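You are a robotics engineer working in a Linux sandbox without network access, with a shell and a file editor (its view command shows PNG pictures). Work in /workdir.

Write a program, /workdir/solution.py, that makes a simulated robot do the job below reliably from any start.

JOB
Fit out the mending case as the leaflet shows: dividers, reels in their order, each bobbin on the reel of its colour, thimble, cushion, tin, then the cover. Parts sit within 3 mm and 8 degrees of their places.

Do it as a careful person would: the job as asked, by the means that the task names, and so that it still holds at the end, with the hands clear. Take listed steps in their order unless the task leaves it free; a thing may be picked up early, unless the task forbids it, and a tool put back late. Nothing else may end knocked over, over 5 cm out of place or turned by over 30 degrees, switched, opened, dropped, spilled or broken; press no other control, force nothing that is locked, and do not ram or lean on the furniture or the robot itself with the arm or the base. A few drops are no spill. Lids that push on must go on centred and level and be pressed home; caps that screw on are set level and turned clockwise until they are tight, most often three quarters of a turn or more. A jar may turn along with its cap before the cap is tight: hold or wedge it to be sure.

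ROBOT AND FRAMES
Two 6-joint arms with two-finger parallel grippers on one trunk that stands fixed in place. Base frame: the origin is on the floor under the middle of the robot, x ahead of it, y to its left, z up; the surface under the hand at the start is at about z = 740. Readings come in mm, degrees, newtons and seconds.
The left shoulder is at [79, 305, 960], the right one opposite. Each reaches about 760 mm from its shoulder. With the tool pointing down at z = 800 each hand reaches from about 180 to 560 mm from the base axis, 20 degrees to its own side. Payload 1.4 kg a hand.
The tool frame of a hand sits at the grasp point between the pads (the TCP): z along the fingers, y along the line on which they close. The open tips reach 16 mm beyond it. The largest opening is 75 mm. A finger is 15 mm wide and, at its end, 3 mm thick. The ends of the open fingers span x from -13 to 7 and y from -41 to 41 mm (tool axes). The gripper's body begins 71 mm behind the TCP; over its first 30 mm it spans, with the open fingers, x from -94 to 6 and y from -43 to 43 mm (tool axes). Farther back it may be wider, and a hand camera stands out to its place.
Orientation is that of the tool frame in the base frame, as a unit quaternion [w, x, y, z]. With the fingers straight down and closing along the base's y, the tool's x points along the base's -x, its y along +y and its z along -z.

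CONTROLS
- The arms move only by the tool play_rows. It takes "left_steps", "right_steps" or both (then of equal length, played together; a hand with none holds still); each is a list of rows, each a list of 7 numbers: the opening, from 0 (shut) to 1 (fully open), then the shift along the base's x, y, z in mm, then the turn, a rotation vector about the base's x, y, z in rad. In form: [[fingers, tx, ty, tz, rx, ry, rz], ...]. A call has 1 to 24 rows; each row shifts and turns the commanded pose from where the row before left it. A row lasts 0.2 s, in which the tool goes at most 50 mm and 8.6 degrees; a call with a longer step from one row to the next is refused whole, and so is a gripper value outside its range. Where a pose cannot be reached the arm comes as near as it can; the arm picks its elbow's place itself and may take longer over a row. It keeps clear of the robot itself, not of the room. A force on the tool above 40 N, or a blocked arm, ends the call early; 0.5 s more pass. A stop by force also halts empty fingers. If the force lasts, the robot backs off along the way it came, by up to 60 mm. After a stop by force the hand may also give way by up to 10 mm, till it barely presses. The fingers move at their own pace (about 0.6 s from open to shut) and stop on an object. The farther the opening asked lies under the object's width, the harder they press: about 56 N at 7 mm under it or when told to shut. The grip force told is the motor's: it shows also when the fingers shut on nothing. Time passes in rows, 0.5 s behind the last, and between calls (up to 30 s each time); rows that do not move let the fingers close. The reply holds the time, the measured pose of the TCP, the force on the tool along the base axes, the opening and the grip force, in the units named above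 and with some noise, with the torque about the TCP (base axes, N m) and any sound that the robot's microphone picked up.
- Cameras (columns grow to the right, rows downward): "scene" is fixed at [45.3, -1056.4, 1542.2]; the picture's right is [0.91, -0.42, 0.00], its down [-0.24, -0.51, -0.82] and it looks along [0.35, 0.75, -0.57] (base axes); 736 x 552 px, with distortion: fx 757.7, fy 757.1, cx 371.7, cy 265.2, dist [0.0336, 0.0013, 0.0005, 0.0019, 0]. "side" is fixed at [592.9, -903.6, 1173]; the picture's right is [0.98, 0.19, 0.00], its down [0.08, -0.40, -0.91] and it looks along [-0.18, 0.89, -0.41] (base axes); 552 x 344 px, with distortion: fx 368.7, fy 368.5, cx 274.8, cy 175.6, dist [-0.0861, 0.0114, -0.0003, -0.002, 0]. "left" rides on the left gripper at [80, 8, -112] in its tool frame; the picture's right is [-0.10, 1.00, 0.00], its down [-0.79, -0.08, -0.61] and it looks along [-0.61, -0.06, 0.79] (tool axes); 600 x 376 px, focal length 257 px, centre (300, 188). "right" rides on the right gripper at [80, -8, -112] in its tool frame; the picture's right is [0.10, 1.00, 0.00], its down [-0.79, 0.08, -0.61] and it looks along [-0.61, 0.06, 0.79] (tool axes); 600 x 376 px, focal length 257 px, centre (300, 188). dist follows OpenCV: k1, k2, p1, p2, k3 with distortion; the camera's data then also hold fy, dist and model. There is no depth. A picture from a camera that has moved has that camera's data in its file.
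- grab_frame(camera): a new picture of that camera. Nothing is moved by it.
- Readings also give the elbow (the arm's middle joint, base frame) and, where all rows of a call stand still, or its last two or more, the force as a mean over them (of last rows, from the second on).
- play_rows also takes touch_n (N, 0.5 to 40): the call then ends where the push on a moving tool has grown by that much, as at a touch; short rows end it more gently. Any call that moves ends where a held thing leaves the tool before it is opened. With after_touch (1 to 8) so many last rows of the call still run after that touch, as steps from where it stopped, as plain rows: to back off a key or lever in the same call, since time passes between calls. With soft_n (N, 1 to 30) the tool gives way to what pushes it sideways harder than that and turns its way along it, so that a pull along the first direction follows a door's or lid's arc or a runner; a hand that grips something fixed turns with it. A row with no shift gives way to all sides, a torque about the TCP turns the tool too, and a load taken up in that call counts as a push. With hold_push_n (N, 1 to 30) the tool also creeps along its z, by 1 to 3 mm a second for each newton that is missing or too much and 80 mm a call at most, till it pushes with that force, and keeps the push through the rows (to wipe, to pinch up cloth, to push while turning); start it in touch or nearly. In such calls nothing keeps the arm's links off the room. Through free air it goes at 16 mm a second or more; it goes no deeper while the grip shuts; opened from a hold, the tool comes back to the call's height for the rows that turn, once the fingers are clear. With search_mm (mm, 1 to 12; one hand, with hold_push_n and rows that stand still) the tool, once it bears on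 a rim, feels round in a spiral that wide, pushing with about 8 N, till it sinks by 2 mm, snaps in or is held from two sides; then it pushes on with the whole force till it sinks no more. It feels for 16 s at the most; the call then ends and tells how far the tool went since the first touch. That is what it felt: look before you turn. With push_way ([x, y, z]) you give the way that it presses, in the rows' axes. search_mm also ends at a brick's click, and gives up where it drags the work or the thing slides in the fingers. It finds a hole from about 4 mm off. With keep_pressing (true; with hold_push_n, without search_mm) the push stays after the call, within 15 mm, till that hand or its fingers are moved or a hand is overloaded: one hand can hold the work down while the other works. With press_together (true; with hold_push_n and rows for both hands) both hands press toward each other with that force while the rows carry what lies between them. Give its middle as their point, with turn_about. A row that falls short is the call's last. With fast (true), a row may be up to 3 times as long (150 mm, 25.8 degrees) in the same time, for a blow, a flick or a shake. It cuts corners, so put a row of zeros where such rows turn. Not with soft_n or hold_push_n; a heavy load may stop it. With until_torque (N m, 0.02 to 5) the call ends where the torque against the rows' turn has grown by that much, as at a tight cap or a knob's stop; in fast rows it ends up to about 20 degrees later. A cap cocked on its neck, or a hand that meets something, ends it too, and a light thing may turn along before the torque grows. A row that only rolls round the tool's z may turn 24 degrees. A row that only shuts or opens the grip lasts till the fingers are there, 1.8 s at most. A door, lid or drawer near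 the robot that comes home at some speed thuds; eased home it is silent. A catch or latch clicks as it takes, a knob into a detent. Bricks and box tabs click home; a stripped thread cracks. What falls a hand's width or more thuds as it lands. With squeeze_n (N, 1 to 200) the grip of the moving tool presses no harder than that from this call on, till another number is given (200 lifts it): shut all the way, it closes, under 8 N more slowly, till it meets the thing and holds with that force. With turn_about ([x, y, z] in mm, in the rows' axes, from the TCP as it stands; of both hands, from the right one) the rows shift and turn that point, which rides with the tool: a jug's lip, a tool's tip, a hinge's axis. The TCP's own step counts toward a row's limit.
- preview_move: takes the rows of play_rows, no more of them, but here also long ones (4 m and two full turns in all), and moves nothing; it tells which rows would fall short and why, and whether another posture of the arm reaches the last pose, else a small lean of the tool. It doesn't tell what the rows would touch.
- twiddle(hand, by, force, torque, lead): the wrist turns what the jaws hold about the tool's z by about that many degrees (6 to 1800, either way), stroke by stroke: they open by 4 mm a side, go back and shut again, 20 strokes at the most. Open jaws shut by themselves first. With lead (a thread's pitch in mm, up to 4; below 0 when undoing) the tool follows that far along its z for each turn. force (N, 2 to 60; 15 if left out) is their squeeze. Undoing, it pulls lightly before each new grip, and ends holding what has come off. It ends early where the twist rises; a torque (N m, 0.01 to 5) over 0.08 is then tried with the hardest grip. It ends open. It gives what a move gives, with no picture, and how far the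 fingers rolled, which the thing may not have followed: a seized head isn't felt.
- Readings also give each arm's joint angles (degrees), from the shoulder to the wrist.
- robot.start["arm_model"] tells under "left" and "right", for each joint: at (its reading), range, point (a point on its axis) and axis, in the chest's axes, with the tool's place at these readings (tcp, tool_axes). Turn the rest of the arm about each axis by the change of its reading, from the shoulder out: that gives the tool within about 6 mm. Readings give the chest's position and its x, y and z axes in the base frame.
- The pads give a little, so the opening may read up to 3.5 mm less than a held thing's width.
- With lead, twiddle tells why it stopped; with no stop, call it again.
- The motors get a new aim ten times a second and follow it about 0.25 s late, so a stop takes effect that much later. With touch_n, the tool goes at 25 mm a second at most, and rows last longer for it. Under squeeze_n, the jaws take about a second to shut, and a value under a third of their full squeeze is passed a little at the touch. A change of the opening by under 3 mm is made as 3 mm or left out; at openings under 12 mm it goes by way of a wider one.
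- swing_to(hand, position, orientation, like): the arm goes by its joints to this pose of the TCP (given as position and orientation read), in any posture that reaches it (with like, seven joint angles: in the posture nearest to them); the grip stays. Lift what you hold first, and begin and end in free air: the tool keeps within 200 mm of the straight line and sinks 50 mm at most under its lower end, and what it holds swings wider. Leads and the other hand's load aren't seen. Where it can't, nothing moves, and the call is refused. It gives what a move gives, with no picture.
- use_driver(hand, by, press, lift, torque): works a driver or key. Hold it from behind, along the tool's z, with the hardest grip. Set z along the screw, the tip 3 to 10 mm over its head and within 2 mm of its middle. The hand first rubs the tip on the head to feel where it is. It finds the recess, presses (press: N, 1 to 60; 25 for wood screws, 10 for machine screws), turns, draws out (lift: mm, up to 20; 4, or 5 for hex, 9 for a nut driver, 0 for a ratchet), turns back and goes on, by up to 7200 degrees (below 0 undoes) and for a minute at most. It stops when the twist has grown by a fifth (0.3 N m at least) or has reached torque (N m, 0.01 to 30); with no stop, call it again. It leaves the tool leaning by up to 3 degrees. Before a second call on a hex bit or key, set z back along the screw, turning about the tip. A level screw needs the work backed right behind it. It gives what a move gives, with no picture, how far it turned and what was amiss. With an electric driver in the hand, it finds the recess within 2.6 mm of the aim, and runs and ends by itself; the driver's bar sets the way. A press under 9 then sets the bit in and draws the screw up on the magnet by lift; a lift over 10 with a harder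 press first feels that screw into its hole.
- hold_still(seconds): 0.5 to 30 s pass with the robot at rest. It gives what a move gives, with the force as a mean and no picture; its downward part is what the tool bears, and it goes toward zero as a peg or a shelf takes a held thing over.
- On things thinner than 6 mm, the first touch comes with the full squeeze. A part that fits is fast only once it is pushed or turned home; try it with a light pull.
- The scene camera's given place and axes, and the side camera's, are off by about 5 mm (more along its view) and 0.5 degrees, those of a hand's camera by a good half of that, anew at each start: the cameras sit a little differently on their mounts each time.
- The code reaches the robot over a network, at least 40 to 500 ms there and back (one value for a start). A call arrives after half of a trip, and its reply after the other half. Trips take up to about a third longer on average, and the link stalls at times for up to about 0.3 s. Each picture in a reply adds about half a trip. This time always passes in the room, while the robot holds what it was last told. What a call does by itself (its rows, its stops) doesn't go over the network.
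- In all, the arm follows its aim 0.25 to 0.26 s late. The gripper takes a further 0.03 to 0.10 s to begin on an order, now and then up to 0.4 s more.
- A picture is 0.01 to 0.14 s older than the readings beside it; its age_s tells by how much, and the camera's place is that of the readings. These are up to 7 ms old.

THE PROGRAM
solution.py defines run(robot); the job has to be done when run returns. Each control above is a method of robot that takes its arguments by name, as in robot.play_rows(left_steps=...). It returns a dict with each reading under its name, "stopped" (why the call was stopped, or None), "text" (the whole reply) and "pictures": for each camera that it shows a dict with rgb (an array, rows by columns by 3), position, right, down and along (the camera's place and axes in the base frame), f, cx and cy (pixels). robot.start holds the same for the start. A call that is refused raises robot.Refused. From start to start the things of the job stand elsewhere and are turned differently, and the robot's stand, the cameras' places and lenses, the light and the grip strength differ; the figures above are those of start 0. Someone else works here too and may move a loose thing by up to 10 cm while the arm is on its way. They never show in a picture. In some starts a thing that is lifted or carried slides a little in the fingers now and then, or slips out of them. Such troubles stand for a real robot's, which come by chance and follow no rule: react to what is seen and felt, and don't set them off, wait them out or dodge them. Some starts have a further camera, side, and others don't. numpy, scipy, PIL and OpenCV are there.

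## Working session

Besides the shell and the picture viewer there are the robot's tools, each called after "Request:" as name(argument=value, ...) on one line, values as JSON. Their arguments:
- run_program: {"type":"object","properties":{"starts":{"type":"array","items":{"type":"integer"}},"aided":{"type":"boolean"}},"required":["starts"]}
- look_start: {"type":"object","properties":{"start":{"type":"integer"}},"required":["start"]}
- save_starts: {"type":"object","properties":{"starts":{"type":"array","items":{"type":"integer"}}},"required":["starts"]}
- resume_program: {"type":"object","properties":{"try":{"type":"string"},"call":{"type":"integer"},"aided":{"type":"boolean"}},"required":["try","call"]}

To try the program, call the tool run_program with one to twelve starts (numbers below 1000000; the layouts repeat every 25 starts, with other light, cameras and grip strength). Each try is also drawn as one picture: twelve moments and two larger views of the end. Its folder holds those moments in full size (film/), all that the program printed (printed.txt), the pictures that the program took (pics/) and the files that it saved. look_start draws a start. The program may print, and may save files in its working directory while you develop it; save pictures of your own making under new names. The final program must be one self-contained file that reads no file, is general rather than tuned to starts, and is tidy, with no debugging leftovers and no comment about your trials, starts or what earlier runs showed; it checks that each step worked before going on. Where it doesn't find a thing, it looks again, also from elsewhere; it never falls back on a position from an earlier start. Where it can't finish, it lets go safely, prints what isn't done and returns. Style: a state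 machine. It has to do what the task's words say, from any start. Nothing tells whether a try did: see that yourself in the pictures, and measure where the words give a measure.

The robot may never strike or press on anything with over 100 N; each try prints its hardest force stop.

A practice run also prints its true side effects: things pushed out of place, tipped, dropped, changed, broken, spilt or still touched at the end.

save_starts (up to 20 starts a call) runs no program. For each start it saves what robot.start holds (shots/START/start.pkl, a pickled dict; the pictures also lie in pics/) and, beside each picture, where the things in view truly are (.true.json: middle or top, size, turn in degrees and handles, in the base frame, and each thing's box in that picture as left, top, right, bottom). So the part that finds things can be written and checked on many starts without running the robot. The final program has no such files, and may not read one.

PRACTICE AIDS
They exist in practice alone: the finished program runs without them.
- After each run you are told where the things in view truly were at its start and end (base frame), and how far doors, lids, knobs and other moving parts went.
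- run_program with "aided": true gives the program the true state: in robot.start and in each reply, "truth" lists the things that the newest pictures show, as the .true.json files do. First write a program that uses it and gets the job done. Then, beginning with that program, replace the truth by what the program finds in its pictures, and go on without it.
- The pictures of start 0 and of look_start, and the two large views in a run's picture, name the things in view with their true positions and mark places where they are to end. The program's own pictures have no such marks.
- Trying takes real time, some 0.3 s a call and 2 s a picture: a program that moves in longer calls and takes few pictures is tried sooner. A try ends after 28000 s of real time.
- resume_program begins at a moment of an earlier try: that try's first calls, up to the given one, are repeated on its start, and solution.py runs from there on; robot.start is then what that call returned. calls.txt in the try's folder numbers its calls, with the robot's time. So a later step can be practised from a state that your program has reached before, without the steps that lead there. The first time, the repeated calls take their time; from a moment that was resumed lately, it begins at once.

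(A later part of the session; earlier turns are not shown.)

```bash
cd /workdir/dev; cat src/00_head.py src/10_geometry.py src/20_vision.py src/35_hand.py
```

```text
"""Fit out the mending case as its leaflet shows."""
import collections
import copy
import enum
import functools
import itertools

import cv2
import numpy as np
from numpy.linalg import inv, norm
from scipy.optimize import least_squares
from scipy.spatial import ConvexHull
from scipy.spatial.transform import Rotation
# ---------------------------------------------------------------- geometry

EX, EY, EZ = np.eye(3)
TABLE = 740.0


def turn(axis, degrees):
    """The rotation about a unit axis, or a stack of them."""
    angle, cross = np.radians(degrees)[..., None, None], np.cross(np.eye(3), axis)
    return np.eye(3) + np.sin(angle) * cross + (1 - np.cos(angle)) * cross @ cross


def pose(position=(0, 0, 0), rotation=np.eye(3)):
    """A 4 x 4 pose, or a stack of them."""
    shape = np.broadcast_shapes(np.shape(position)[:-1], rotation.shape[:-2])
    matrix = np.zeros((*shape, 4, 4))
    matrix[..., :3, :3], matrix[..., :3, 3], matrix[..., 3, 3] = rotation, position, 1
    return matrix


def standing(x, y, yaw=0.0, z=TABLE):
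    return pose((x, y, z), turn(EZ, yaw))


def pointing_down(position, yaw, tilt=0.0):
    """A tool pose whose fingers point down, tilted toward the yaw; the camera lies behind."""
    return pose(position, turn(EZ, yaw) @ turn(EY, 180 - np.asarray(tilt)))


def shifted(frame, offset):
    return pose(frame[..., :3, 3] + offset, frame[..., :3, :3])


def bearing(vectors):
    return np.degrees(np.arctan2(vectors[..., 1], vectors[..., 0]))


def yaw_of(frame):
    return bearing(frame[..., :3, 0])


def lean_of(frame):
    return np.degrees(np.arccos(np.clip(frame[2, 2], -1, 1)))


def tilt_of(tools):
    """How far the fingers are tilted away from the camera's side."""
    return np.degrees(np.arcsin(-tools[..., 2, 0]))


def levelled(frame):
    return standing(*frame[:2, 3], yaw_of(frame))


def wrap(degrees, period=360):
    return (degrees + period / 2) % period - period / 2


def apply(frame, points):
    return np.asarray(points, float) @ frame[:3, :3].T + frame[:3, 3]


def from_twist(twist):
    """The pose for a turn (rotation vector, degrees) and a shift (mm)."""
    return pose(twist[..., 3:], Rotation.from_rotvec(twist[..., :3], degrees=True).as_matrix())


def to_twist(frame):
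    angles = Rotation.from_matrix(frame[..., :3, :3]).as_rotvec(degrees=True)
    return np.concatenate([angles, frame[..., :3, 3]], -1)


def difference(start, end):
    """The turn and the shift from one pose to another, in the base's axes."""
    rotation = end[..., :3, :3] @ np.swapaxes(start[..., :3, :3], -1, -2)
    return to_twist(pose(end[..., :3, 3] - start[..., :3, 3], rotation))


def twists_into(frame):
    """The matrix that takes small turns and shifts into the frame's own axes."""
    back, lever = frame[:3, :3].T, np.radians(np.cross(np.eye(3), frame[:3, 3])).T
    return np.block([[back, np.zeros((3, 3))], [back @ lever, back]])


def straight(start, end, count):
    """Evenly spaced poses after the start, up to the end."""
    steps = from_twist(np.outer(np.arange(1, count + 1) / count, difference(start, end)))
    return pose(start[:3, 3] + steps[:, :3, 3], steps[:, :3, :3] @ start[:3, :3])


def unit(vectors):
    return vectors / np.maximum(norm(vectors, axis=-1, keepdims=True), 1e-9)


def ring_directions(count):
    angles = np.arange(count) * 2 * np.pi / count
    return np.stack([np.cos(angles), np.sin(angles), np.zeros(count)], 1)


class Solid:
    """A convex body, as its corners and the planes of its faces."""

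    def __init__(self, corners, planes=None):
        self.corners = np.asarray(corners, float)
        if planes is None:
            planes = np.unique(ConvexHull(self.corners).equations.round(5), axis=0)
        self.planes = planes

    @classmethod
    def box(cls, x, y, z):
        return cls(list(itertools.product(x, y, z)))

    @classmethod
    def round(cls, radius, z, centre=(0, 0)):
        rim = radius * ring_directions(16) + (*centre, 0)
        return cls(np.concatenate([rim + height * EZ for height in z]))

    def at(self, frame):
        return Solid(apply(frame, self.corners), self.planes @ inv(frame))

    def distance(self, points):
        return (self.planes[:, :3] @ points.T + self.planes[:, 3:]).max(0)

    def hides(self, points, eye, margin=0.0):
        """Which of the points it hides from the eye, when it is grown by the margin."""
        height = points @ self.planes[:, :3].T + self.planes[:, 3] - margin
        slope = unit(eye - points) @ self.planes[:, :3].T
        crossing = -height / np.where(np.abs(slope) < 1e-9, 1e-9, slope)
        enter = np.where(slope < 0, crossing, 0).max(1)
        leave = np.where(slope >= 0, crossing, np.inf).min(1)
        return np.minimum(leave, norm(eye - points, axis=1)) > np.maximum(enter, 0) + 0.3

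    def surface(self, spacing):
        """Points spread over its faces."""
        points = []
        for a, b, c in self.corners[ConvexHull(self.corners).simplices]:
            count = int(max(norm(b - a), norm(c - a), norm(c - b)) / spacing) + 1
            points += [a + ((b - a) * i + (c - a) * j) / count
                       for i in range(count + 1) for j in range(count + 1 - i)]
        points = np.concatenate([self.corners, points])
        _, first = np.unique(np.floor(points / spacing), axis=0, return_index=True)
        return points[np.union1d(first, np.arange(len(self.corners)))]


def placed(solids, frame):
    return [solid.at(frame) for solid in solids]


def clearance(frames, points, solids, enough=30.0):
    """For each of the frames, how near the points that it carries come to the solids."""
    frames = np.reshape(frames, (-1, 4, 4))
    least = np.full(len(frames), enough)
    cloud = np.einsum("nij,pj->npi", frames[:, :3, :3], points, optimize=True)
    cloud += frames[:, None, :3, 3]
    low, high = cloud.min(1) - enough, cloud.max(1) + enough
    for solid in solids:
        near = ((low < solid.corners.max(0)) & (high > solid.corners.min(0))).all(1)
        for k in np.flatnonzero(near):
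            least[k] = min(least[k], solid.distance(cloud[k]).min())
    return least
# ---------------------------------------------------------------- pictures and edge fitting

# Mixes of red, green and blue, in units of the table's grey, that rise across an edge.
BRIGHT = np.array([0.4, 0.5, 0.1])
WOODY = np.array([0.9, 0.1, -0.9])
LIT_WOOD = np.array([0.9, 0.25, -0.65])
CRIMSON = np.array([0.6, -1.0, 0.2])
PALE = np.array([-0.5, 1.5, -0.3])
YELLOW = np.array([0.5, 0.4, -0.9])
PINK = np.array([0.9, -1.1, 0.3])
ANY_CHANGE = np.zeros(3)

# Colours, as ranges of warmth, greenness and brightness.
COLOURS = {
    "red": ((0.9, 9), (-9, -0.38), (-9, 9)),
    "blue": ((-9, -0.6), (-9, 9), (-9, 9)),
    "green": ((-0.5, 0.45), (0.38, 9), (-9, 9)),
    "black": ((-0.4, 0.55), (-0.2, 0.2), (-9, -0.9)),
    "pink": ((0.1, 0.75), (-0.7, -0.2), (-9, 9)),
    "yellow": ((0.45, 9), (0.13, 9), (-9, 9)),
    "wood": ((0.3, 1.7), (-0.15, 0.3), (-2, 9)),
    "white": ((-0.2, 0.25), (-0.1, 0.1), (0.22, 9)),
    "shiny": ((-0.2, 0.3), (-0.1, 0.1), (0.1, 9)),
    "steel": ((-0.15, 0.3), (-0.1, 0.1), (-1.3, -0.2)),
}


def shades(colours):
    """Warmth, greenness and brightness, each as a logarithm that is 0 on the table."""
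    red, green, blue = np.moveaxis(np.log(np.maximum(colours, 0.06)), -1, 0)
    return red - blue, green - (red + blue) / 2, (red + green + blue) / 3


class Picture:
    """A hand camera's picture, scaled so that the table is grey 1, with the camera's pose."""

    def __init__(self, data, camera, grey, hand, joints=None):
        self.rgb = (data["rgb"] / grey).astype(np.float32)
        self.smooth = cv2.GaussianBlur(self.rgb, (0, 0), 0.6)
        self.camera, self.eye, self.to_camera = camera, camera[:3, 3], inv(camera)
        self.focal, self.centre = data["f"], np.array([data["cx"], data["cy"]]) - 0.5
        self.size = np.array(self.rgb.shape[1::-1])
        self.hand, self.joints = hand, joints
        self.softness, self.faint = 0.5, 0.06

    def colours(self):
        values = np.dstack(shades(self.smooth))
        around = np.clip(100 * values[::4, ::4, 2] + 40, 0, 85).astype(np.uint8)
        values[..., 2] -= cv2.resize(cv2.medianBlur(around, 25), self.size) / 100 - 0.4
        return {name: cv2.inRange(values, *np.array(ranges, float).T) > 0
                for name, ranges in COLOURS.items()}

    def greyish(self):
        warmth, greenness, brightness = shades(cv2.GaussianBlur(self.rgb, (0, 0), 1.2))
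        grey = (np.abs(warmth) < 0.3) & (np.abs(greenness) < 0.2) & (np.abs(brightness) < 0.7)
        return cv2.erode(grey.astype(np.uint8), np.ones((3, 3), np.uint8)) > 0

    def tint(self, blur):
        """How much greener than the table its greyish parts are, which shows clear plastic."""
        greyish = self.rgb * self.greyish[..., None]
        red, green, _ = cv2.split(cv2.GaussianBlur(greyish, (0, 0), blur))
        return np.log((green + 1e-3) / (red + 1e-3))

    def tinted(self):
        """The same picture with its tint for brightness, in which edges are soft and faint."""
        other = copy.copy(self)
        other.smooth, other.softness, other.faint = cv2.merge([self.tint(2.2)] * 3), 1.6, 0.002
        return other

    def project(self, points):
        local = apply(self.to_camera, points)
        return local[..., :2] / np.maximum(local[..., 2:], 1.0) * self.focal + self.centre

    def on_plane(self, pixels, z):
        flat = (np.asarray(pixels, float) - self.centre) / self.focal
        rays = np.concatenate([flat, np.ones_like(flat[..., :1])], -1) @ self.camera[:3, :3].T
        return self.eye + rays * (z - self.eye[2]) / np.minimum(rays[..., 2:], -1e-3)

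    def shows(self, points, others=(), margin=1.5):
        """Which points lie inside the picture and behind neither the hand nor the others."""
        pixels = self.project(points)
        shown = ((pixels > 2) & (pixels < self.size - 3)).all(1)
        for solid in [*self.hand, *others]:
            if shown.any():
                shown[shown] = ~solid.hides(points[shown], self.eye, margin)
        return shown

    def sample(self, pixels, image=None):
        pixels = pixels.astype(np.float32)
        return cv2.remap(self.smooth if image is None else image, pixels[..., 0], pixels[..., 1],
                         cv2.INTER_CUBIC, borderMode=cv2.BORDER_REPLICATE)

    def pick(self, image, points):
        """The image's values at the points; its border stands for all that lies outside."""
        pixels = np.clip(self.project(points) + 0.5, 0, self.size - 1).astype(np.int32)
        return image[pixels[..., 1], pixels[..., 0]]

    def open_view(self, others):
        """The pixels that neither the hand nor the others take up."""
        return np.pad(~self.mask([*self.hand, *others], 2)[1:-1, 1:-1], 1)

    def mask(self, solids, grow=0):
        mask = np.zeros(self.size[::-1], np.uint8)
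        for solid in solids:
            if apply(self.to_camera, solid.corners)[:, 2].min() > 5:
                outline = cv2.convexHull(self.project(solid.corners).round().astype(np.int32))
                cv2.fillConvexPoly(mask, outline, 1)
        return cv2.dilate(mask, np.ones((2 * grow + 1,) * 2, np.uint8)) > 0


def edge_samples(points, along, inward, colour, faces):
    """Rows of: point, step to the next, way into its face, colour mix, two normals to be faced."""
    fields = np.broadcast_arrays(points, along, inward, colour, faces[0], faces[-1])
    return np.stack(fields, 1).astype(float)


def line(start, end, inward, colour, faces=(EZ,), step=4.0):
    start, end = np.array(start, float), np.array(end, float)
    count = max(1, round(norm(end - start) / step))
    points = start + np.outer((np.arange(count) + 0.5) / count, end - start)
    return edge_samples(points, (end - start) / count, inward, colour, faces)


def circle(centre, radius, inward, colour, faces=((0, 1),), count=36):
    """A level circle; inward and the normals are given as (outward, upward) pairs."""
    out = ring_directions(count)
    inward, *faces = [a * out + b * EZ for a, b in (inward, *faces)]
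    along = np.cross(EZ, out) * 2 * np.pi * radius / count
    return edge_samples(centre + radius * out, along, inward, colour, faces)


def rectangle(x, y, z, inward, colour, faces=((0, 1),), step=4.0):
    """A level rectangle; inward and the normals are given as (outward, upward) pairs."""
    corners = [(x[0], y[0], z), (x[1], y[0], z), (x[1], y[1], z), (x[0], y[1], z)]
    sides = []
    for k, out in enumerate((-EY, EX, EY, -EX)):
        way, *normals = [a * out + b * EZ for a, b in (inward, *faces)]
        sides.append(line(corners[k], corners[(k + 1) % 4], way, colour, normals, step))
    return np.concatenate(sides)


class Model:
    """A rigid thing: its edges, the solids that hide some of them, and its round flanks."""

    def __init__(self, edges, solids=(), flanks=()):
        self.edges, self.solids, self.flanks = np.concatenate(edges), list(solids), flanks

    def joined(self, other, frame):
        """This model with another one standing at the frame."""
        edges = other.edges.copy()
        edges[:, [0, 1, 2, 4, 5]] = edges[:, [0, 1, 2, 4, 5]] @ frame[:3, :3].T
        edges[:, 0] += frame[:3, 3]
        return Model([self.edges, edges], self.solids + placed(other.solids, frame), self.flanks)

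    def edges_seen_from(self, eye):
        edges = [self.edges]
        for (r0, z0), (r1, z1), colour in self.flanks:
            spread = np.degrees(np.arccos(min(1.0, r0 / max(norm(eye[:2]), 1e-6))))
            for side in (-1, 1):
                out = turn(EZ, side * spread) @ unit(eye * (1, 1, 0))
                edges.append(line(r0 * out + z0 * EZ, r1 * out + z1 * EZ, -out, colour,
                                  (unit(eye),), 2.0))
        edges = np.concatenate(edges)
        facing = (edges[:, 4:] * unit(eye - edges[:, 0])[:, None]).sum(2)
        edges = edges[(facing > 0.02).all(1)]
        for solid in self.solids:
            edges = edges[~solid.hides(edges[:, 0], eye)]
        return edges


def find_edges(picture, edges, frame, reach):
    """Search up to reach pixels across each edge sample: place, normal, strength, worth."""
    pixels, along, inward = (picture.project(apply(frame, edges[:, 0] + 0.1 * way))
                             for way in (0, edges[:, 1], edges[:, 2]))
    length, along = 10 * norm(along - pixels, axis=1), unit(along - pixels)
    normal = along[:, ::-1] * (-1, 1)
    normal *= np.where(((inward - pixels) * normal).sum(1) < 0, -1, 1)[:, None]
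    step = 0.25 if reach < 5 else 0.5
    across = np.arange(-reach - 1, reach + 1.01, step)
    smear = np.clip(length, 1.5, 6 * picture.softness ** 2)[:, None] * along
    profile = np.mean([picture.sample((pixels + k * smear)[:, None]
                                      + across[:, None] * normal[:, None])
                       for k in np.linspace(-1, 1, round(6 * picture.softness))], 0)
    span = round(1 / step)
    change, across = profile[:, span:] - profile[:, :-span], across[span // 2:-span // 2]
    rise = np.where(edges[:, 3].any(1)[:, None], (change * edges[:, None, 3]).sum(2),
                    norm(change, axis=2) / np.sqrt(3))
    low, mid, high = rise[:, :-2], rise[:, 1:-1], rise[:, 2:]
    merit = np.where((mid >= low) & (mid > high), np.maximum(mid, 0), 0)
    best = (np.arange(len(edges)), np.argmax(merit * np.exp(-(across[1:-1] / reach) ** 2), 1))
    bend = np.minimum(low[best] - 2 * mid[best] + high[best], -1e-9)
    offset = across[1:-1][best[1]] + step * np.clip((low[best] - high[best]) / bend / 2, -1, 1)
    return pixels + offset[:, None] * normal, normal, merit[best], np.minimum(1, length / 2.5)


class Fit:
    """A model's pose, fitted to the edges in a picture.

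    spread is how far the guess may be off (degrees, mm) at the pivot, a frame in the model's own;
    support is the share of the edge samples in view that were found, and count their number.
    """

    def __init__(self, picture, model, guess, spread, reaches, others=(), pivot=np.eye(4)):
        self.pose, self.support, self.count = guess, 0.0, 0.0
        self.information = np.zeros((6, 6))
        prior = twists_into(pivot).T / np.square(spread) @ twists_into(pivot)
        for reach in reaches:
            edges = model.edges_seen_from(apply(inv(self.pose), picture.eye))
            edges = edges[picture.shows(apply(self.pose, edges[:, 0]), others)]
            if not len(edges):
                self.support = self.count = 0.0
                return
            pixels, normal, strength, worth = find_edges(picture, edges, self.pose, reach)
            trust = worth * np.clip(strength / picture.faint - 0.5, 0, 2.5) / 2.5
            for scale in np.maximum(picture.softness, reach * np.array([0.5, 0.3, 0.2, 0.15])):
                error, slope = self.errors(picture, edges[:, 0], pixels, normal)
                weight = trust / (1 + (error / scale) ** 2) ** 2 / max(1.0, 2 * scale) ** 2
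                self.information = (slope.T * weight) @ slope
                pull = slope.T @ (weight * error) + prior @ to_twist(inv(guess) @ self.pose)
                self.pose = self.pose @ from_twist(-np.linalg.solve(self.information + prior, pull))
            found = (np.abs(error) < 1.4 * picture.softness) & (strength > picture.faint)
            self.count = worth[found].sum()
            self.support = self.count / worth.sum()

    def errors(self, picture, points, pixels, normal):
        """How far the points lie off their edges, and how that changes with the pose."""
        to_camera = picture.to_camera @ self.pose
        local = apply(to_camera, points)
        flat = local[:, :2] / local[:, 2:]
        error = ((flat * picture.focal + picture.centre - pixels) * normal).sum(1)
        push = np.c_[normal, -(flat * normal).sum(1)] * picture.focal / local[:, 2:]
        push = push @ to_camera[:3, :3]
        return error, np.c_[np.radians(np.cross(points, push)), push]
# ---------------------------------------------------------------- the hand, in its tool frame

FULL_OPENING, FINGERTIP = 75.0, 16.0
FINGER_SECTIONS = ((16, -6, 3), (0, -21, 5), (-30, -46, 15), (-55, -95, 29), (-72, -95, 29))
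FINGERS = [[Solid([(x, side * y, z) for z, back, thickness in sections
                   for x in (back, 7.5) for y in (0, thickness)])
            for sections in (FINGER_SECTIONS[:3], FINGER_SECTIONS[2:])] for side in (-1, 1)]
PALM = Solid.box((-96, 12), (-58, 58), (-105, -55))
WRIST_BODY = [Solid.round(36, (-135, -100), (-44, 0)), Solid.round(84, (-205, -130), (-44, 0)),
              Solid.round(50, (-280, -205), (-44, 0)),
              Solid.box((-10, 80), (-14, 14), (-130, -114)),
              Solid.box((-11, 11), (-22, 22), (-21, 2)).at(pose((80, 0, -112), turn(EY, -37.7)))]
FINGER_POINTS = [np.concatenate([tip.surface(5), root.surface(11)]) for tip, root in FINGERS]
BODY_POINTS = np.concatenate([solid.surface(18) for solid in (PALM, *WRIST_BODY)])


def hand_solids(opening):
    return [PALM] + [solid.at(pose(side * opening / 2 * EY))
                     for side, finger in zip((-1, 1), FINGERS) for solid in finger]


def hand_points(opening):
    return np.concatenate([BODY_POINTS, *(finger + side * opening / 2 * EY
                                          for side, finger in zip((-1, 1), FINGER_POINTS))])


def finger_outline():
    """The edges of the open fingers as the hand's own camera sees them."""
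    outer = ((10, 2.37), (5, 3.28), (0, 4.2), (-10, 5.78), (-20, 9.21), (-30, 13.56),
             (-40, 17.7), (-50, 21.82))
    inner = ((8, -13.59), (3, -18.11), (-4, -22.8), (-12, -27.78), (-20, -32.86), (-30, -39.21))
    edges = []
    for side in (-1, 1):
        pad = np.array([1.8, side * FULL_OPENING / 2, -1.5])
        for corners, inward, step in (
                ([(6, side * y, z) for z, y in outer], -side * EY, 2.1),
                ([(x, 0, z) for z, x in inner], EX, 2.1),
                ([(6, side * y, 12.95) for y in (0.8, 2.0)], -EZ, 0.4)):
            edges += [line(pad + a, pad + b, inward, -BRIGHT, (-EZ,), step)
                      for a, b in itertools.pairwise(corners)]
    return Model(edges)
```

```bash
cd /workdir/dev; cat src/45_search.py src/47_things.py
```

```text
# ---------------------------------------------------------------- searching the table

CELL = 3.0
GRID = np.stack(np.meshgrid(np.arange(130, 990, CELL), np.arange(-690, 690, CELL), [TABLE],
                            indexing="ij"), -1)[:, :, 0]


def table_grey(picture):
    """The table's colour, from the middle of the table."""
    points = GRID[::3, ::3].reshape(-1, 3)
    points = points[(np.abs(points[:, :2] - (500, 0)) < (110, 450)).all(1)]
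    pixels = picture.project(points[picture.shows(points)])
    colours = picture.sample(pixels[None, pixels[:, 1] < 140])[0]
    grey = np.ones(3)
    for tolerance in (0.3, 0.1, 0.04):
        scaled = colours / grey
        grey = np.median(colours[np.ptp(scaled, axis=1) < tolerance * scaled.mean(1)], 0)
    return grey


def wood_map(picture):
    warmth, _, brightness = shades(picture.smooth)
    return np.clip((warmth - 0.17) / 0.1, -1, 1) * (brightness > -1.8)


def paper_map(picture):
    warmth, _, brightness = shades(picture.smooth)
    return np.clip((brightness - 0.35) / 0.1, -1, 1) * (warmth < 0.3)


def knob_map(picture):
    """How far each greyish spot is greener than the greyish ring around it is on most sides."""
    warmth, greenness, brightness = shades(cv2.GaussianBlur(picture.rgb, (0, 0), 3))
    greyish = (np.abs(warmth) < 0.35) & (np.abs(greenness) < 0.2) & (brightness > -1)
    tint = np.where(greyish, picture.tint(3), 1)
    rings = [np.roll(tint, np.round(radius * way[:2]).astype(int), (0, 1))
             for radius in (19, 26) for way in ring_directions(6)]
    return np.clip(tint - np.sort(rings, 0)[-4], -0.03, 0.07) * greyish


def top_view(pictures, image_of, height=0.0, others=()):
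    """The mean of the pictures' images seen from above, at a height over the table."""
    total = np.zeros((*GRID.shape[:2], 2), np.float32)
    for picture in pictures:
        shown = picture.open_view(others)
        image = np.dstack([image_of(picture) * shown, shown]).astype(np.float32)
        pixels = picture.project(GRID + height * EZ).clip(-9, 9999).astype(np.float32)
        nearness = (300 / norm(GRID - picture.eye, axis=2, keepdims=True)) ** 2
        total += cv2.remap(image, pixels[..., 0], pixels[..., 1], cv2.INTER_LINEAR) * nearness
    return total[..., 0] / (total[..., 1] + 0.3)


def peaks(score, count, apart):
    """The grid cells with the highest scores that lie that far apart."""
    score, cells = score.copy(), []
    for _ in range(count):
        cell = np.unravel_index(np.argmax(score), score.shape)
        if score[cell] > 0:
            cells.append(cell)
            score[norm(GRID - GRID[cell], axis=2) < apart] = 0
    return cells


def find_rectangles(view, half_x, half_y, count=3, yaws=range(-90, 90, 6), open_behind=False):
    """The poses at which a top view is high within a rectangle and low around it."""
    steps = int((np.hypot(half_x, half_y) + 30) / CELL)
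    offsets = CELL * np.stack(np.mgrid[-steps:steps + 1, -steps:steps + 1], -1)
    scores = []
    for yaw in yaws:
        local = offsets @ turn(EZ, yaw)[:2, :2]
        outside = (np.abs(local) - (half_x, half_y)).max(2)
        inner, border = outside < 0, (outside > 6) & (outside < 28)
        if open_behind:
            border &= local[..., 0] < half_x
        kernel = inner / inner.sum() - 0.8 * border / border.sum()
        scores.append(cv2.filter2D(view, -1, kernel, borderType=cv2.BORDER_CONSTANT))
    scores = np.array(scores)
    return [standing(*GRID[cell][:2], yaws[np.argmax(scores[:, cell[0], cell[1]])])
            for cell in peaks(scores.max(0), count, 45)]


def either_way(frames):
    return [frame @ standing(0, 0, yaw, 0) for frame in frames for yaw in (0, 180)]
# ---------------------------------------------------------------- finding and following things

NEAR, WIDE = (6, 3, 2), (16, 10, 6, 3, 2)
PINCH, HOVER = np.array([1.0, 0.0, 12.0]), 25.0


def pinches(places, tilts, lowest):
    """Tool poses that pinch at the places (x, y, z, yaw), with the tips no lower than that."""
    x, y, z, yaw, tilt = np.array([(*place, tilt) for place in places for tilt in tilts]).T
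    z = np.maximum(z, lowest + 4 * np.cos(np.radians(tilt)) + 5 * np.abs(np.sin(np.radians(tilt))))
    grips = pointing_down(np.c_[x, y, z], yaw, tilt) @ pose(-PINCH)
    return grips[clearance(grips, BODY_POINTS, [Solid.box(*around_middle(500, 500), (-99, 0))]) > 3]


class Thing:
    """Something on the table or in a holder: the rack, the case or a hand.

    Its pose is None for as long as its place isn't known.
    """

    model, solids = None, ()
    spread, least_support, least_count = (0.3, 0.3, 3, 6, 6, 1), 0.6, 30

    def __init__(self, name):
        self.name, self.holder, self.local = name, None, None

    @property
    def pose(self):
        if self.holder is None:
            return self.local
        return None if self.holder.pose is None else self.holder.pose @ self.local

    def put(self, frame, holder=None):
        self.holder, self.local = holder, frame if holder is None else inv(holder.pose) @ frame

    def shape(self):
        return [] if self.pose is None else placed(self.solids, self.pose)

    def fit(self, picture, guess, others, reaches, spread=None, pivot=np.eye(4)):
        return Fit(picture, self.model, guess, spread or self.spread, reaches, others, pivot)

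    def sound(self, fit, picture, others):
        """Whether the fit is good enough to be believed."""
        return fit.support > self.least_support and fit.count > self.least_count

    def follow(self, picture, others):
        """Measure it anew where it was, if it is still there."""
        guess = self.pose if self.holder else levelled(self.pose)
        for reaches in (NEAR, WIDE):
            fit = self.fit(picture, guess, others, reaches)
            plain = fit.support > 0.8 and fit.count > self.least_count
            if plain or self.sound(fit, picture, others):
                self.put(fit.pose, self.holder)
                return fit
        return None

    def find(self, pictures, others):
        """Look for it all over the pictures."""
        fits = []
        for guess in self.guesses(pictures, others):
            corners = apply(guess, np.concatenate([solid.corners for solid in self.solids]))
            views = sorted(pictures, key=lambda picture: norm(picture.eye - guess[:3, 3])
                           / (picture.pick(picture.open_view(others), corners).mean() + 0.01) ** 2)
            for picture in views[:3]:
                fit = self.fit(picture, guess, others, WIDE)
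                if self.sound(fit, picture, others):
                    fits.append(fit)
        if fits:
            self.put(max(fits, key=lambda fit: fit.count * fit.support ** 4).pose)
        return bool(fits)


class Holder(Thing):
    """A thing in which dividers stand; they count among its edges."""

    bare = None

    def __init__(self, name, dividers):
        super().__init__(name)
        self.dividers = dividers

    @property
    def model(self):
        model = self.bare
        for part in self.dividers:
            model = model.joined(part.model, part.local) if part.holder is self else model
        return model


class Case(Holder):
    bare = CASE
    solids = [Solid.box(*around_middle(131, 75), (0, FLOOR)),
              *(Solid.box((-126, 126), (side * 64, side * 70), (0, RIM)) for side in (-1, 1)),
              *(Solid.box((side * 120, side * 126), (-70, 70), (0, RIM)) for side in (-1, 1)),
              *(Solid.round(3, (0, SPINDLE_TOP), (x, 33)) for x in SPINDLES),
              Solid.round(11, (0, 20), (-90, -33)), Solid.round(6.5, (0, 34), (-90, -33)),
              Solid.round(24.7, (0, 15), (-30, -33)), Solid.round(21.2, (0, 15), (30, -33))]
    spread, least_support, least_count = (1, 1, 3, 6, 6, 3), 0.5, 50
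    half_size, width, opening, release, squeeze = (131, 75), 6.0, 24.0, 20.0, 200
    grips = pinches([*itertools.product(SPINDLES, (-67, 67), [0], (0, 180)),
                     *itertools.product((-123, 123), (-33, 33), [0], (-90, 90))],
                    (-15, 0, 15, 30, 45), 18)

    def guesses(self, pictures, others):
        return either_way(find_rectangles(top_view(pictures, wood_map, 16, others), 133, 78))

    def fit_roughly(self, picture, guess=None):
        """Its fit in a picture whose pose may be some degrees off, or None."""
        guess = self.pose if guess is None else guess
        fit = self.fit(picture, guess, (), (20, 12, 8, 4, 2), (3, 3, 4, 15, 15, 10))
        return fit if self.sound(fit, picture, ()) and fit.support > 0.68 else None


class Rack(Holder):
    bare, solids = RACK, [Solid.box((-101, 101), (-141, 21), (0, RACK_PLATE + 6))]
    least_support, least_count = 0.55, 50

    def __init__(self, name, dividers):
        super().__init__(name, dividers)
        for k, part in enumerate(dividers):
            part.holder, part.local = self, pose((0, -k * RACK_PITCH, RACK_PLATE))

    def guesses(self, pictures, others):
        middles = find_rectangles(top_view(pictures, wood_map, 8, others), 102, 82)
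        return [middle @ pose(60 * EY) for middle in either_way(middles)]


class Leaflet(Thing):
    solids = [Solid([(x, y, z) for x, z in ((-3, 0), (149, 268), (230, 0)) for y in (-218, 218)])]

    def find(self, pictures, others):
        view = top_view(pictures, paper_map, 0, others) * (GRID[..., 0] > 500)
        strips = find_rectangles(view, 9, 213, 1, np.arange(-15, 15.1, 1.5), open_behind=True)
        if strips:
            self.put(strips[0] @ pose(-9 * EX))
        return bool(strips)


class Part(Thing):
    """A thing that goes into the case.

    seat is its place there, and entry how far over that it begins to engage. turns are the ways
    round that it may be taken; contacts are the points that must line up; offsets (x, y, yaw) are
    tried one after the other when it catches; nudge and press are how far it is pushed beyond its
    entry and its seat.
    """

    turns = standing(0, 0, np.array([0, 180]), 0)
    squeeze, nudge, press, steepest_seating, least_support_in_hand = 200, 8.0, 1.5, 31, 0.4
    offsets = ((0, 0, 0), (0, 0, 0), (1.5, 0, 0), (-1.5, 0, 0), (0, 1.5, 0), (0, -1.5, 0))
    tries_per_grip = 3

    def __init__(self, name, seat, entry):
        super().__init__(name)
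        self.seat, self.entry = seat, entry

    @property
    def opening(self):
        return self.width + 20

    @property
    def release(self):
        """The opening that lets go of it, which the compartments limit."""
        return min(self.width + 10, 47)

    @property
    def approach(self):
        """The height over its seat at which it is brought."""
        return self.entry + HOVER

    def too_steep(self, grips):
        """By how much the grips are tilted more than is good for seating it."""
        return np.maximum(tilt_of(grips) - self.steepest_seating, 0)

    def way_in(self):
        """Its poses in its seat's frame, from just over its entry until it is pressed home."""
        heights = (self.entry + 5, *np.arange(self.entry - self.nudge, 3, -13), -self.press)
        return pose(np.outer(heights, EZ))

    def follow_in_hand(self, picture, others):
        """Measure how it lies between the pads, where it can slide and swivel."""
        grip = inv(self.local)
        pivot = pose(apply(grip, PINCH), turn(EZ, bearing(grip[:3, 1]) - 90))
        fit, *slid = (self.fit(picture, shifted(self.pose, -slide * EZ), others, (8, 4, 2),
                               self.spread_in_hand, pivot) for slide in (0, 5, 8))
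        slid = max(slid, key=lambda other: other.support)
        fit = slid if slid.support > max(0.6, fit.support + 0.25) else fit
        if fit.support > self.least_support_in_hand:
            self.put(fit.pose, self.holder)

    def sits(self, picture, others):
        """Whether the picture shows it in its seat."""
        fit = self.fit(picture, self.pose, others, NEAR, self.spread_in_seat)
        off = inv(self.pose) @ fit.pose
        return (self.sound(fit, picture, others) and lean_of(off) < 5
                and norm(apply(off, self.contacts) - self.contacts, axis=1).max() < 2.8)


class Divider(Part):
    """It runs along its x, away from the camera, and may swivel in the pads when it catches."""

    width, least_count, tries_per_grip = 4.0, 12, 1
    spread, spread_in_hand = (0.3, 0.3, 3, 5, 5, 2), (0.3, 0.7, 1, 2, 2, 2.5)
    spread_in_seat = (0.1, 3, 0.1, 0.5, 0.3, 3)
    offsets = ((0, 0, 0), (0, 0, 0), (-1.5, 0, 0), (1.5, 0, 0))

    def __init__(self, name, model, half_length, held_at, seat):
        super().__init__(name, seat, RIM - FLOOR)
        self.model, self.half_size = model, (half_length, 8)
        self.solids = [Solid.box(*around_middle(half_length, 2), (0, DIVIDER_HEIGHT))]
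        self.contacts = np.outer((-half_length, half_length), EX)
        self.grips = pinches([(held_at, 0, 0, 0)], range(-15, 31, 5), 9)

    def way_in(self):
        """The far end goes in first, is slid against the wall, and stays lower so as not to jam."""
        x, far, near = np.transpose([(-2.2, 29, 38), (-2.2, 18, 27), (1, 18, 27), (0.8, 12, 15),
                                     (0, -6.5, -4)])
        pitch = np.degrees((near - far) / (2 * self.half_size[0]))
        return pose(np.outer(x, EX) + np.outer((far + near) / 2, EZ), turn(EY, pitch))

    def guesses(self, pictures, others):
        view = top_view(pictures, wood_map, DIVIDER_HEIGHT / 2, others)
        return find_rectangles(view, self.half_size[0], 6, yaws=range(-90, 90, 3))

    def sits(self, picture, others):
        """An end that stands proud shows only from the side."""
        return abs(apply(inv(self.pose), picture.eye)[1]) > 60 and super().sits(picture, others)


class Cover(Part):
    solids = [Solid.box(*around_middle(130, 74.5), (0, COVER_HEIGHT)),
              Solid.round(13, (COVER_HEIGHT, KNOB_TOP))]
    spread, least_support, least_count = (0.3, 0.3, 3, 8, 8, 2), 0.57, 20
    least_support_in_hand = 0.55
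    half_size, width, approach = (130, 74.5), 26.0, SPINDLE_TOP - FLOOR + 18
    nudge, press, steepest_seating = 15.0, 8.0, 26
    spread_in_hand, spread_in_seat = (0.4, 0.5, 3, 2, 0.4, 1), (1, 1, 0.5, 1, 1, 2)
    contacts = np.array(list(itertools.product((-128, 128), (-72, 72), [0])))
    grips = pinches([(0, 0, 77, yaw) for yaw in range(0, 180, 10)],
                    (*range(10, 71, 5), 73, 76), 0) @ pose(4 * EZ)
    offsets = ((0, 0, 0), (0, 0, 1), (0, 0, -1), (0, 0, 0), (2.5, 0, 0), (-2.5, 0, 0),
               (0, 0, 0), (0, 2.5, 0), (0, -2.5, 0), (0, 0, 0), (0, 0, 2), (0, 0, -2))

    @property
    def model(self):
        return COVER if self.holder else COVER_BY_ITS_KNOB

    def contrast(self, pictures, frames, others):
        """How much greener the pictures are inside its outline than outside, for each frame."""
        contrast = np.zeros(len(frames))
        for picture in pictures:
            tint = np.where(picture.open_view(others), picture.tint(1.5), np.nan)
            for k, frame in enumerate(frames):
                edges = COVER.edges_seen_from(apply(inv(frame), picture.eye))
                inner, outer = (picture.pick(tint, apply(frame, edges[:, 0] + way * edges[:, 2]))
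                                for way in (7, -7))
                contrast[k] += np.nansum((inner - outer) * (np.abs(inner - outer) < 0.11))
        return contrast

    def find(self, pictures, others):
        knobs = top_view(pictures, knob_map, KNOB_TOP - 8, others)
        frames = [standing(*GRID[cell][:2], yaw)
                  for cell in peaks(knobs - 0.01, 4, 30) for yaw in range(0, 180, 2)]
        contrast = self.contrast(pictures, frames, others)
        if contrast.max(initial=0) > 1.2 * len(pictures) ** 0.6:
            self.put(frames[np.argmax(contrast)])
        return self.pose is not None

    def fit(self, picture, guess, others, reaches, *leeway):
        return super().fit(picture.tinted(), guess, others, (reaches[0] + 6, 10, 7, 5, 5), *leeway)


class RoundPart(Part):
    """A part that stands on a round foot; looks are the colours of its top and up its side."""

    spread, least_support, least_count = (0.2, 0.2, 0.01, 6, 6, 0.7), 0.5, 8
    spread_in_hand, spread_in_seat = (0.3, 1, 0.01, 2, 1, 1.5), (1.5, 1.5, 0.01, 1.5, 1.5, 1.5)
    squeeze = 25
    turns = standing(0, 0, np.arange(0, 360, 15), 0)
    contacts = np.zeros((1, 3))

    def __init__(self, name, kind, top_colour, side_colours, place):
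        super().__init__(name, pose(place), kind.entry)
        self.model, radius, height = kind.model, kind.radius, kind.height
        self.half_size, self.width = (radius, radius), 2 * radius
        self.solids = [Solid.round(radius + 0.3, (0, height))]
        self.grips = pinches([(0, 0, kind.held_at, 0)], (*range(5, 51, 5), 53, 54.5, 57), 2.5)
        self.looks = [(top_colour, True, 0.55 * radius, (height,), range(0, 360, 60)),
                      (top_colour, False, radius + 5, (height,), range(100, 261, 40)),
                      (top_colour, False, radius + 6, (0,), range(-80, 81, 40)),
                      *((colour, True, 0.95 * radius, heights, (-35, 0, 35))
                        for colour, heights in side_colours)]

    def likeness(self, picture, places, others):
        """How well its colours are met at each of the places, and how well these are seen."""
        toward = unit((picture.eye - places) * (1, 1, 0))
        open_view = picture.open_view(others)
        slant = norm((picture.eye - places)[:, :2], axis=1) / (picture.eye[2] - places[:, 2])
        score, seen = 1.0, np.clip(slant / 0.1 - 1.5, 0, 1)
        for colour, wanted, radius, heights, angles in self.looks:
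            points = np.array([places + radius * toward @ turn(EZ, angle) + z * EZ
                               for z in heights for angle in angles])
            shown = picture.pick(open_view, points)
            met = shown & (picture.pick(picture.colours[colour], points) == wanted)
            score, seen = score * met.sum(0) / np.maximum(shown.sum(0), 1), seen * shown.mean(0)
        return score, seen

    def guesses(self, pictures, others):
        total = np.zeros((2, *GRID.shape[:2]))
        for picture in pictures:
            near = norm(GRID - picture.eye, axis=2) < 480
            near[near] = picture.pick(picture.open_view(others), GRID[near])
            score, seen = self.likeness(picture, GRID[near], others)
            total[:, near] += score * seen, seen
        return [pose(GRID[cell]) for cell in peaks(total[0] / (total[1] + 0.4) - 0.2, 2, 20)]

    def sound(self, fit, picture, others):
        score, seen = self.likeness(picture, fit.pose[None, :3, 3], others)
        return super().sound(fit, picture, others) and (score[0] > 0.3 or seen[0] < 0.2)


class Thimble(RoundPart):
    """It is smooth and swivels in the pads when it catches."""

    squeeze, tries_per_grip = 200, 1


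def parts_by_the_leaflet():
    """The parts in the order in which they go in, each with its place in the case."""
    kind = collections.namedtuple("Kind", "model radius height held_at entry")
    reel = kind(REEL, 14.3, 38, 22, 54)
    threads = [*zip(("red", "blue", "green", "black"), SPINDLES)]
    return [
        Divider("long divider", LONG_DIVIDER, 119.7, 0, pose(FLOOR * EZ)),
        *(Divider(f"short divider {k}", SHORT_DIVIDER, 63.7, -33, standing(x, 0, 90, FLOOR))
          for k, x in enumerate((-60, 0, 60), 1)),
        *(RoundPart(f"{colour} reel", reel, "white", [(colour, (8, 16, 24))], (x, 33, FLOOR))
          for colour, x in threads),
        *(RoundPart(f"{colour} bobbin",
                    kind(BLACK_BOBBIN if colour == "black" else BOBBIN, 10.3, 12, 6, 16),
                    colour, [(colour, (5,))], (x, 33, FLOOR + 38)) for colour, x in threads),
        Thimble("thimble", kind(THIMBLE, 9, 23, 12, 14), "shiny", [("steel", (4, 10))],
                (-90, -33, 20)),
        RoundPart("cushion", kind(CUSHION, 20.5, 36, 17, 7), "pink", [("wood", (5, 11))],
                  (-30, -33, FLOOR)),
        RoundPart("tin", kind(TIN, 17, 46, 28, 7), "shiny", [("yellow", (3, 6, 31.5))],
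                  (30, -33, FLOOR)),
        Cover("cover", pose(FLOOR * EZ), RIM - FLOOR)]
```

```bash
cd /workdir/dev; cat src/70_job.py
```

```text
# ---------------------------------------------------------------- the job

State = enum.Enum("State", "CALIBRATE SEARCH PLAN PULL_CASE PICK SET_DOWN SEAT CHECK TAKE_OUT "
                           "RECOVER FINISH DONE")

# Views as (swivel, tilt, distance), and the points of the table to look at as (x, y, tilt).
CALIBRATION_VIEWS = ((0, 5, 260), (55, 0, 260), (25, 25, 280), (-25, 25, 280), (-55, 0, 260),
                     (0, 30, 380))
TABLE_POINTS = ((660, 100, 15), (660, 290, 15), (660, 480, 15), (480, 480, 5), (480, 290, 5),
                (480, 100, 5), (300, 100, 0), (300, 290, 0), (300, 480, 0))
CHECK_VIEWS = (None, (45, 15, 200), (-45, 15, 200), (0, 15, 240))
PLANS_PER_PART, SETBACKS_PER_PART, RESEATINGS = 40, 10, 2
SEATED_WITHIN = 4.3


class Job:
    """The state machine. Each state is the method of its name, which returns the next state."""

    def __init__(self, robot):
        self.link = Link(robot)
        self.arms = [Arm(self.link, "right"), Arm(self.link, "left")]
        self.bench = Bench(self.arms)
        self.case = self.bench.case
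        self.calibrated, self.station, self.move, self.pull = False, None, None, None
        self.last_seen, self.confirmed = {}, set()
        self.plans, self.setbacks = collections.Counter(), collections.Counter()
        self.attempts, self.doubts = collections.Counter(), collections.Counter()
        self.unchecked, self.grip_spoilt = False, False

    def run(self):
        state = State.CALIBRATE
        while state is not State.DONE:
            state = self.step(state)

    def step(self, state):
        try:
            return getattr(self, state.name.lower())()
        except Setback as setback:
            print(f"{state.name}: {setback}")
            stage = len(self.bench.left_to_do())
            self.setbacks[stage] += 1
            if self.setbacks[stage] > SETBACKS_PER_PART + 2:
                return self.report()
            giving_up = self.setbacks[stage] > SETBACKS_PER_PART
            return State.FINISH if giving_up else State.RECOVER

    # ---- states

    def calibrate(self):
        """Learn each arm's errors from several views of the case."""
        calibration, landmark = Calibration(self.arms), None
        for arm in self.arms:
            for least_support, place in ((0.85, (400, 250)), (0.75, (330, 450)), (0.6, (500, 150))):
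                if arm.find_fingers(least_support):
                    break
                self.look_at(arm, place * np.array([1, arm.sign]), 0, 0, 340)
            else:
                raise Setback(f"the {arm.side} hand's camera does not show its fingers")
        for arm in self.arms:
            self.glimpse_case(arm)
            views = 0
            for view in CALIBRATION_VIEWS:
                picture = self.look_at(arm, self.case.pose[:2, 3], *view)
                before, fit = self.case.pose, self.case.fit_roughly(picture)
                if not fit:
                    self.glimpse_case(arm)
                    continue
                if landmark is None or views and norm(difference(before, fit.pose)[3:5]) > 25:
                    landmark = calibration.new_landmark(fit.pose)
                calibration.add(landmark, arm, picture, fit)
                calibration.solve()
                self.case.put(standing(*calibration.landmarks[landmark]))
                views += 1
            if views < 4:
                raise Setback(f"the {arm.side} hand saw too little of the case")
        self.calibrated = True
        return State.SEARCH

    def search(self):
        """Find what is missing: first where it was last seen, then all over the table."""
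        bench = self.bench
        for pictures in self.ways_to_look():
            for thing in bench.missing():
                if thing.find(pictures, bench.screens(thing)):
                    was = self.last_seen.pop(thing, np.inf)
                    if thing in bench.parts and norm(was - thing.pose[:2, 3]) < 8:
                        self.confirmed.add(thing)
            if not bench.missing():
                if bench.area is None:
                    bench.mark_area()
                return State.PLAN
        raise Setback("not found: " + ", ".join(thing.name for thing in bench.missing()))

    def plan(self):
        bench = self.bench
        if not self.calibrated:
            return State.CALIBRATE
        if bench.missing():
            return State.SEARCH
        if self.unchecked:
            return State.CHECK
        if not bench.left_to_do():
            return State.FINISH
        due = bench.left_to_do()[0]
        self.plans[due] += 1
        if self.plans[due] > PLANS_PER_PART:
            raise Setback(f"there is no headway with the {due.name}")
        for part in (arm.load for arm in self.arms if arm.load):
            if part is due and not self.grip_spoilt:
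                return self.begin(part, bench.plan_next(part))
            return self.begin(part, bench.plan_stopover(part, self.case.pose[None]))
        if self.station is None or norm(difference(self.station, self.case.pose)) > 12:
            path = bench.plan_station()
            if path is not None:
                loose = bench.loose_parts()
                for part in itertools.compress(loose, bench.in_the_way(path, loose)):
                    return self.begin(part, bench.plan_stopover(part, path))
                self.pull = bench.plan_pull(path)
                return State.PULL_CASE
            self.station = self.case.pose
        return self.begin(due, bench.plan_next(due))

    def pull_case(self):
        """Slide the case over the table by one of its walls."""
        _, arm, grip, path = self.pull
        self.take_hold(arm, self.case, grip)
        for stop in np.array_split(path[1:], len(path) // 6 + 1):
            arm.glide(stop[-1] @ grip, 10)
            self.case.put(arm.pose @ inv(grip))
            self.measure(self.case, arm.look())
            if norm(difference(stop[-1], self.case.pose) * (2, 2, 2, 1, 1, 1)) > 22:
                break
        self.let_go(arm, self.case)
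        self.measure(self.case, arm.look())
        return State.PLAN

    def pick(self):
        _, arm, part, source, grip, _, seating = self.move
        if arm.load is not part:
            part.put(source, part.holder)
            self.take_hold(arm, part, grip)
            slide = to_twist(inv(arm.pose) @ part.pose @ grip) * (0, 1, 0, 1, 0, 1)
            part.put(arm.pose @ from_twist(slide) @ inv(grip), arm)
            arm.load, self.grip_spoilt = part, False
            arm.glide(arm.raised(arm.pose, 12), 6)
            arm.glide(arm.raised(arm.pose, 25), 13)
            self.measure_load(arm, arm.look())
        return State.SEAT if seating else State.SET_DOWN

    def set_down(self):
        _, arm, part, _, _, spot, _ = self.move
        self.go(arm, arm.raised(spot @ inv(part.local), 30))
        self.measure_load(arm, arm.look())
        arm.glide(shifted(spot, 8 * EZ) @ inv(part.local), 12)
        arm.glide(shifted(spot, -(4 if self.grip_spoilt else 1.5) * EZ) @ inv(part.local), 4)
        part.put(levelled(part.pose))
        self.let_go(arm, part)
        self.measure(part, arm.look())
        return State.PLAN

    def seat(self):
        """Lower the part into its place, watching the case from the hand that holds the part."""
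        _, arm, part, _, _, seat, _ = self.move
        self.go(arm, self.holding_at(shifted(seat, part.approach * EZ)))
        for _ in range(part.tries_per_grip):
            picture = arm.look()
            self.measure(self.case, picture)
            self.measure_load(arm, picture)
            offset = part.offsets[self.attempts[part] % len(part.offsets)]
            over_entry, *stages = seat @ standing(*offset, 0) @ part.way_in()
            self.line_up(over_entry)
            self.attempts[part] += 1
            if self.lower(stages):
                arm.glide(arm.pose)
                part.put(self.case.pose @ seat, self.case)
                self.unchecked = True
                self.let_go(arm, part)
                return State.CHECK
            self.draw_out()
        self.grip_spoilt = True
        raise Setback(f"the {part.name} does not go in")

    def check(self):
        """See that the part sits where it should, now that the hand has let go."""
        _, arm, part, *_ = self.move
        case_seen = False
        for view in CHECK_VIEWS:
            picture = self.look_at(arm, part.pose[:2, 3], *view) if view else arm.look()
            if self.case.follow(picture, self.bench.screens(self.case)):
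                case_seen = True
                if part.sits(picture, self.bench.screens(part)):
                    print(f"in place: {part.name}")
                    self.unchecked = False
                    return State.PLAN
        if not case_seen:
            self.lose(self.case)
            raise Setback("the case is not where it was")
        self.unchecked = False
        self.doubts[part] += 1
        print(f"not seen in its place: {part.name}")
        return State.TAKE_OUT if self.doubts[part] <= RESEATINGS else State.PLAN

    def take_out(self):
        """Take a part that doesn't sit right out again, with the grip that let go of it."""
        _, arm, part, _, grip, _, _ = self.move
        self.go(arm, arm.raised(part.pose @ grip, 60))
        self.measure(self.case, arm.look())
        arm.settle(arm.raised(part.pose @ grip, HOVER), [PINCH], 1.3, 2)
        arm.settle(part.pose @ grip, [PINCH], 1.3, 2)
        arm.set_jaws(0, squeeze_n=part.squeeze)
        if not self.grips(arm, part):
            self.lose(part)
            raise Setback(f"the {part.name} is not in the case")
        part.put(arm.pose @ inv(grip), arm)
        arm.load, self.grip_spoilt = part, True
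        self.draw_out()
        return State.PLAN

    def recover(self):
        """Take stock of what the hands hold, and bring them up into free air."""
        for arm in self.arms:
            if arm.load and not self.grips(arm, arm.load):
                self.lose(arm.load)
                arm.load = None
            if not arm.load and arm.opening == 0:
                arm.set_jaws(max(arm.width + 10, 20))
            rise = TABLE + 125 - arm.pose[2, 3]
            if rise > 5:
                arm.glide(arm.raised(arm.pose, rise), 15)
        return State.PLAN

    def finish(self):
        """Put down what is still held, and take the hands away."""
        for arm in self.arms:
            if arm.load:
                self.begin(arm.load, self.bench.plan_stopover(arm.load, self.case.pose[None]))
                self.set_down()
        for arm in self.arms:
            arm.travel(arm.rest, self.bench.obstacles(arm))
        return self.report()

    def report(self):
        doubtful = [part for part, count in self.doubts.items() if count > RESEATINGS]
        names = [part.name for part in (*doubtful, *self.bench.left_to_do())]
        print("not done: " + ", ".join(names) if names else "the case is fitted out")
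        return State.DONE

    # ---- looking

    def go(self, arm, target):
        """Move an arm, once the other one is out of the way."""
        for other in self.arms:
            if other is not arm and norm(difference(other.pose, other.rest)[3:]) > 40:
                other.travel(other.rest, self.bench.obstacles(other))
        arm.travel(target, self.bench.obstacles(arm))

    def look_at(self, arm, place, swivel, tilt, distance):
        point, obstacles = np.array([*place, TABLE]), self.bench.obstacles(arm)
        self.go(arm, arm.viewpoint(point, obstacles, swivel, tilt, distance))
        return arm.look()

    def glimpse_case(self, arm):
        """Find the case roughly, with an arm whose errors aren't known yet."""
        for place in ((540, 40), (680, 40), (400, 40), (540, 240 * arm.sign)):
            picture = self.look_at(arm, place, 0, 10, 340)
            fits = [self.case.fit_roughly(picture, guess)
                    for guess in self.case.guesses([picture], ())]
            if any(fits):
                best = max(filter(None, fits), key=lambda fit: fit.count * fit.support ** 4)
                self.case.put(levelled(best.pose))
                return
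        raise Setback("the case is not in sight")

    def ways_to_look(self):
        """Ever wider sets of pictures to search in."""
        for place in list(self.last_seen.values()):
            point = np.r_[place, TABLE]
            arm = min(self.arms, key=lambda arm: arm.reach_to(point) + 150 * bool(arm.load))
            yield [self.look_at(arm, place, swivel, 15, 280) for swivel in (-25, 25)]
        for swivel, back in ((0, 0), (30, 60), (-30, -60)):
            yield [self.look_at(arm, (x - back, y * arm.sign), swivel, tilt, 280)
                   for arm in self.arms[::-1] for x, y, tilt in TABLE_POINTS]

    def lose(self, thing):
        self.last_seen[thing] = thing.pose[:2, 3]
        thing.put(None)

    def measure(self, thing, picture):
        """Measure a thing anew; one that was just confirmed from elsewhere needn't show well."""
        if not thing.follow(picture, self.bench.screens(thing)) and thing not in self.confirmed:
            self.lose(self.bench.rack if thing.holder is self.bench.rack else thing)
            raise Setback(f"the {thing.name} is not where it was")

    def feel_load(self, arm):
        if not self.grips(arm, arm.load):
            raise Setback(f"the {arm.load.name} has slipped out")

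    def measure_load(self, arm, picture):
        self.feel_load(arm)
        arm.load.follow_in_hand(picture, self.bench.screens(arm.load))

    # ---- handling

    def begin(self, part, move):
        if not move:
            self.station = None
            raise Setback(f"no way was found to move the {part.name}")
        self.move = move
        return State.PICK

    @staticmethod
    def grips(arm, thing):
        return thing.width - min(4.5, 0.6 * thing.width) < arm.width < thing.width + 2.5

    def take_hold(self, arm, thing, grip):
        arm.set_jaws(thing.opening)
        self.go(arm, arm.raised(thing.pose @ grip, 70))
        for rise, tries in ((HOVER, 0), (0, 2)):
            before = thing.pose
            self.measure(thing, arm.look())
            if norm(difference(before, thing.pose)[3:]) > 15:
                raise Setback(f"the {thing.name} has been moved")
            arm.settle(arm.raised(thing.pose @ grip, rise), [PINCH], 1.3, tries)
        self.confirmed.discard(thing)
        arm.set_jaws(0, squeeze_n=thing.squeeze)
        if not self.grips(arm, thing):
            raise Setback(f"the fingers missed the {thing.name}")

    def let_go(self, arm, thing):
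        arm.set_jaws(thing.release)
        arm.load = None
        arm.glide(arm.raised(arm.pose, 15), 8)
        arm.glide(arm.raised(arm.pose, 50), 25)

    def holding_at(self, aim):
        """The tool's pose that holds the part at an aim in the case's frame."""
        return self.case.pose @ aim @ inv(self.move.part.local)

    def height_over(self, aim):
        return apply(inv(self.case.pose), self.move.part.pose[:3, 3])[2] - aim[2, 3]

    def sight(self, aim):
        """How far the held part is out of line with an aim in the case."""
        arm, part = self.move.arm, self.move.part
        self.measure(self.case, arm.look())
        self.feel_load(arm)
        off = apply(inv(self.case.pose @ aim) @ part.pose, part.contacts) - part.contacts
        return norm(off[:, :2], axis=1).max()

    def line_up(self, aim):
        """Bring the part to the aim, as nearly in line as the joints' friction allows."""
        arm, part = self.move.arm, self.move.part
        for allowed in (1.0, 1.3, 1.6):
            arm.settle(self.holding_at(aim), apply(part.local, part.contacts), allowed, 3)
            if self.sight(aim) < allowed + 0.3:
                return

    def lower(self, stages):
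        """Lower the part into its seat by stages; False if it catches on the way."""
        _, arm, part, _, _, seat, _ = self.move
        for stage in stages:
            arm.glide(self.holding_at(stage), 4)
            if stage[2, 3] > seat[2, 3] and self.height_over(stage) > 0.4 * part.nudge:
                return False
        self.sight(seat)
        return self.height_over(seat) < SEATED_WITHIN

    def draw_out(self):
        _, arm, part, _, _, seat, _ = self.move
        arm.glide(shifted(arm.pose, (part.approach - self.height_over(seat)) * EZ), 8)


def run(robot):
    Job(robot).run()
```

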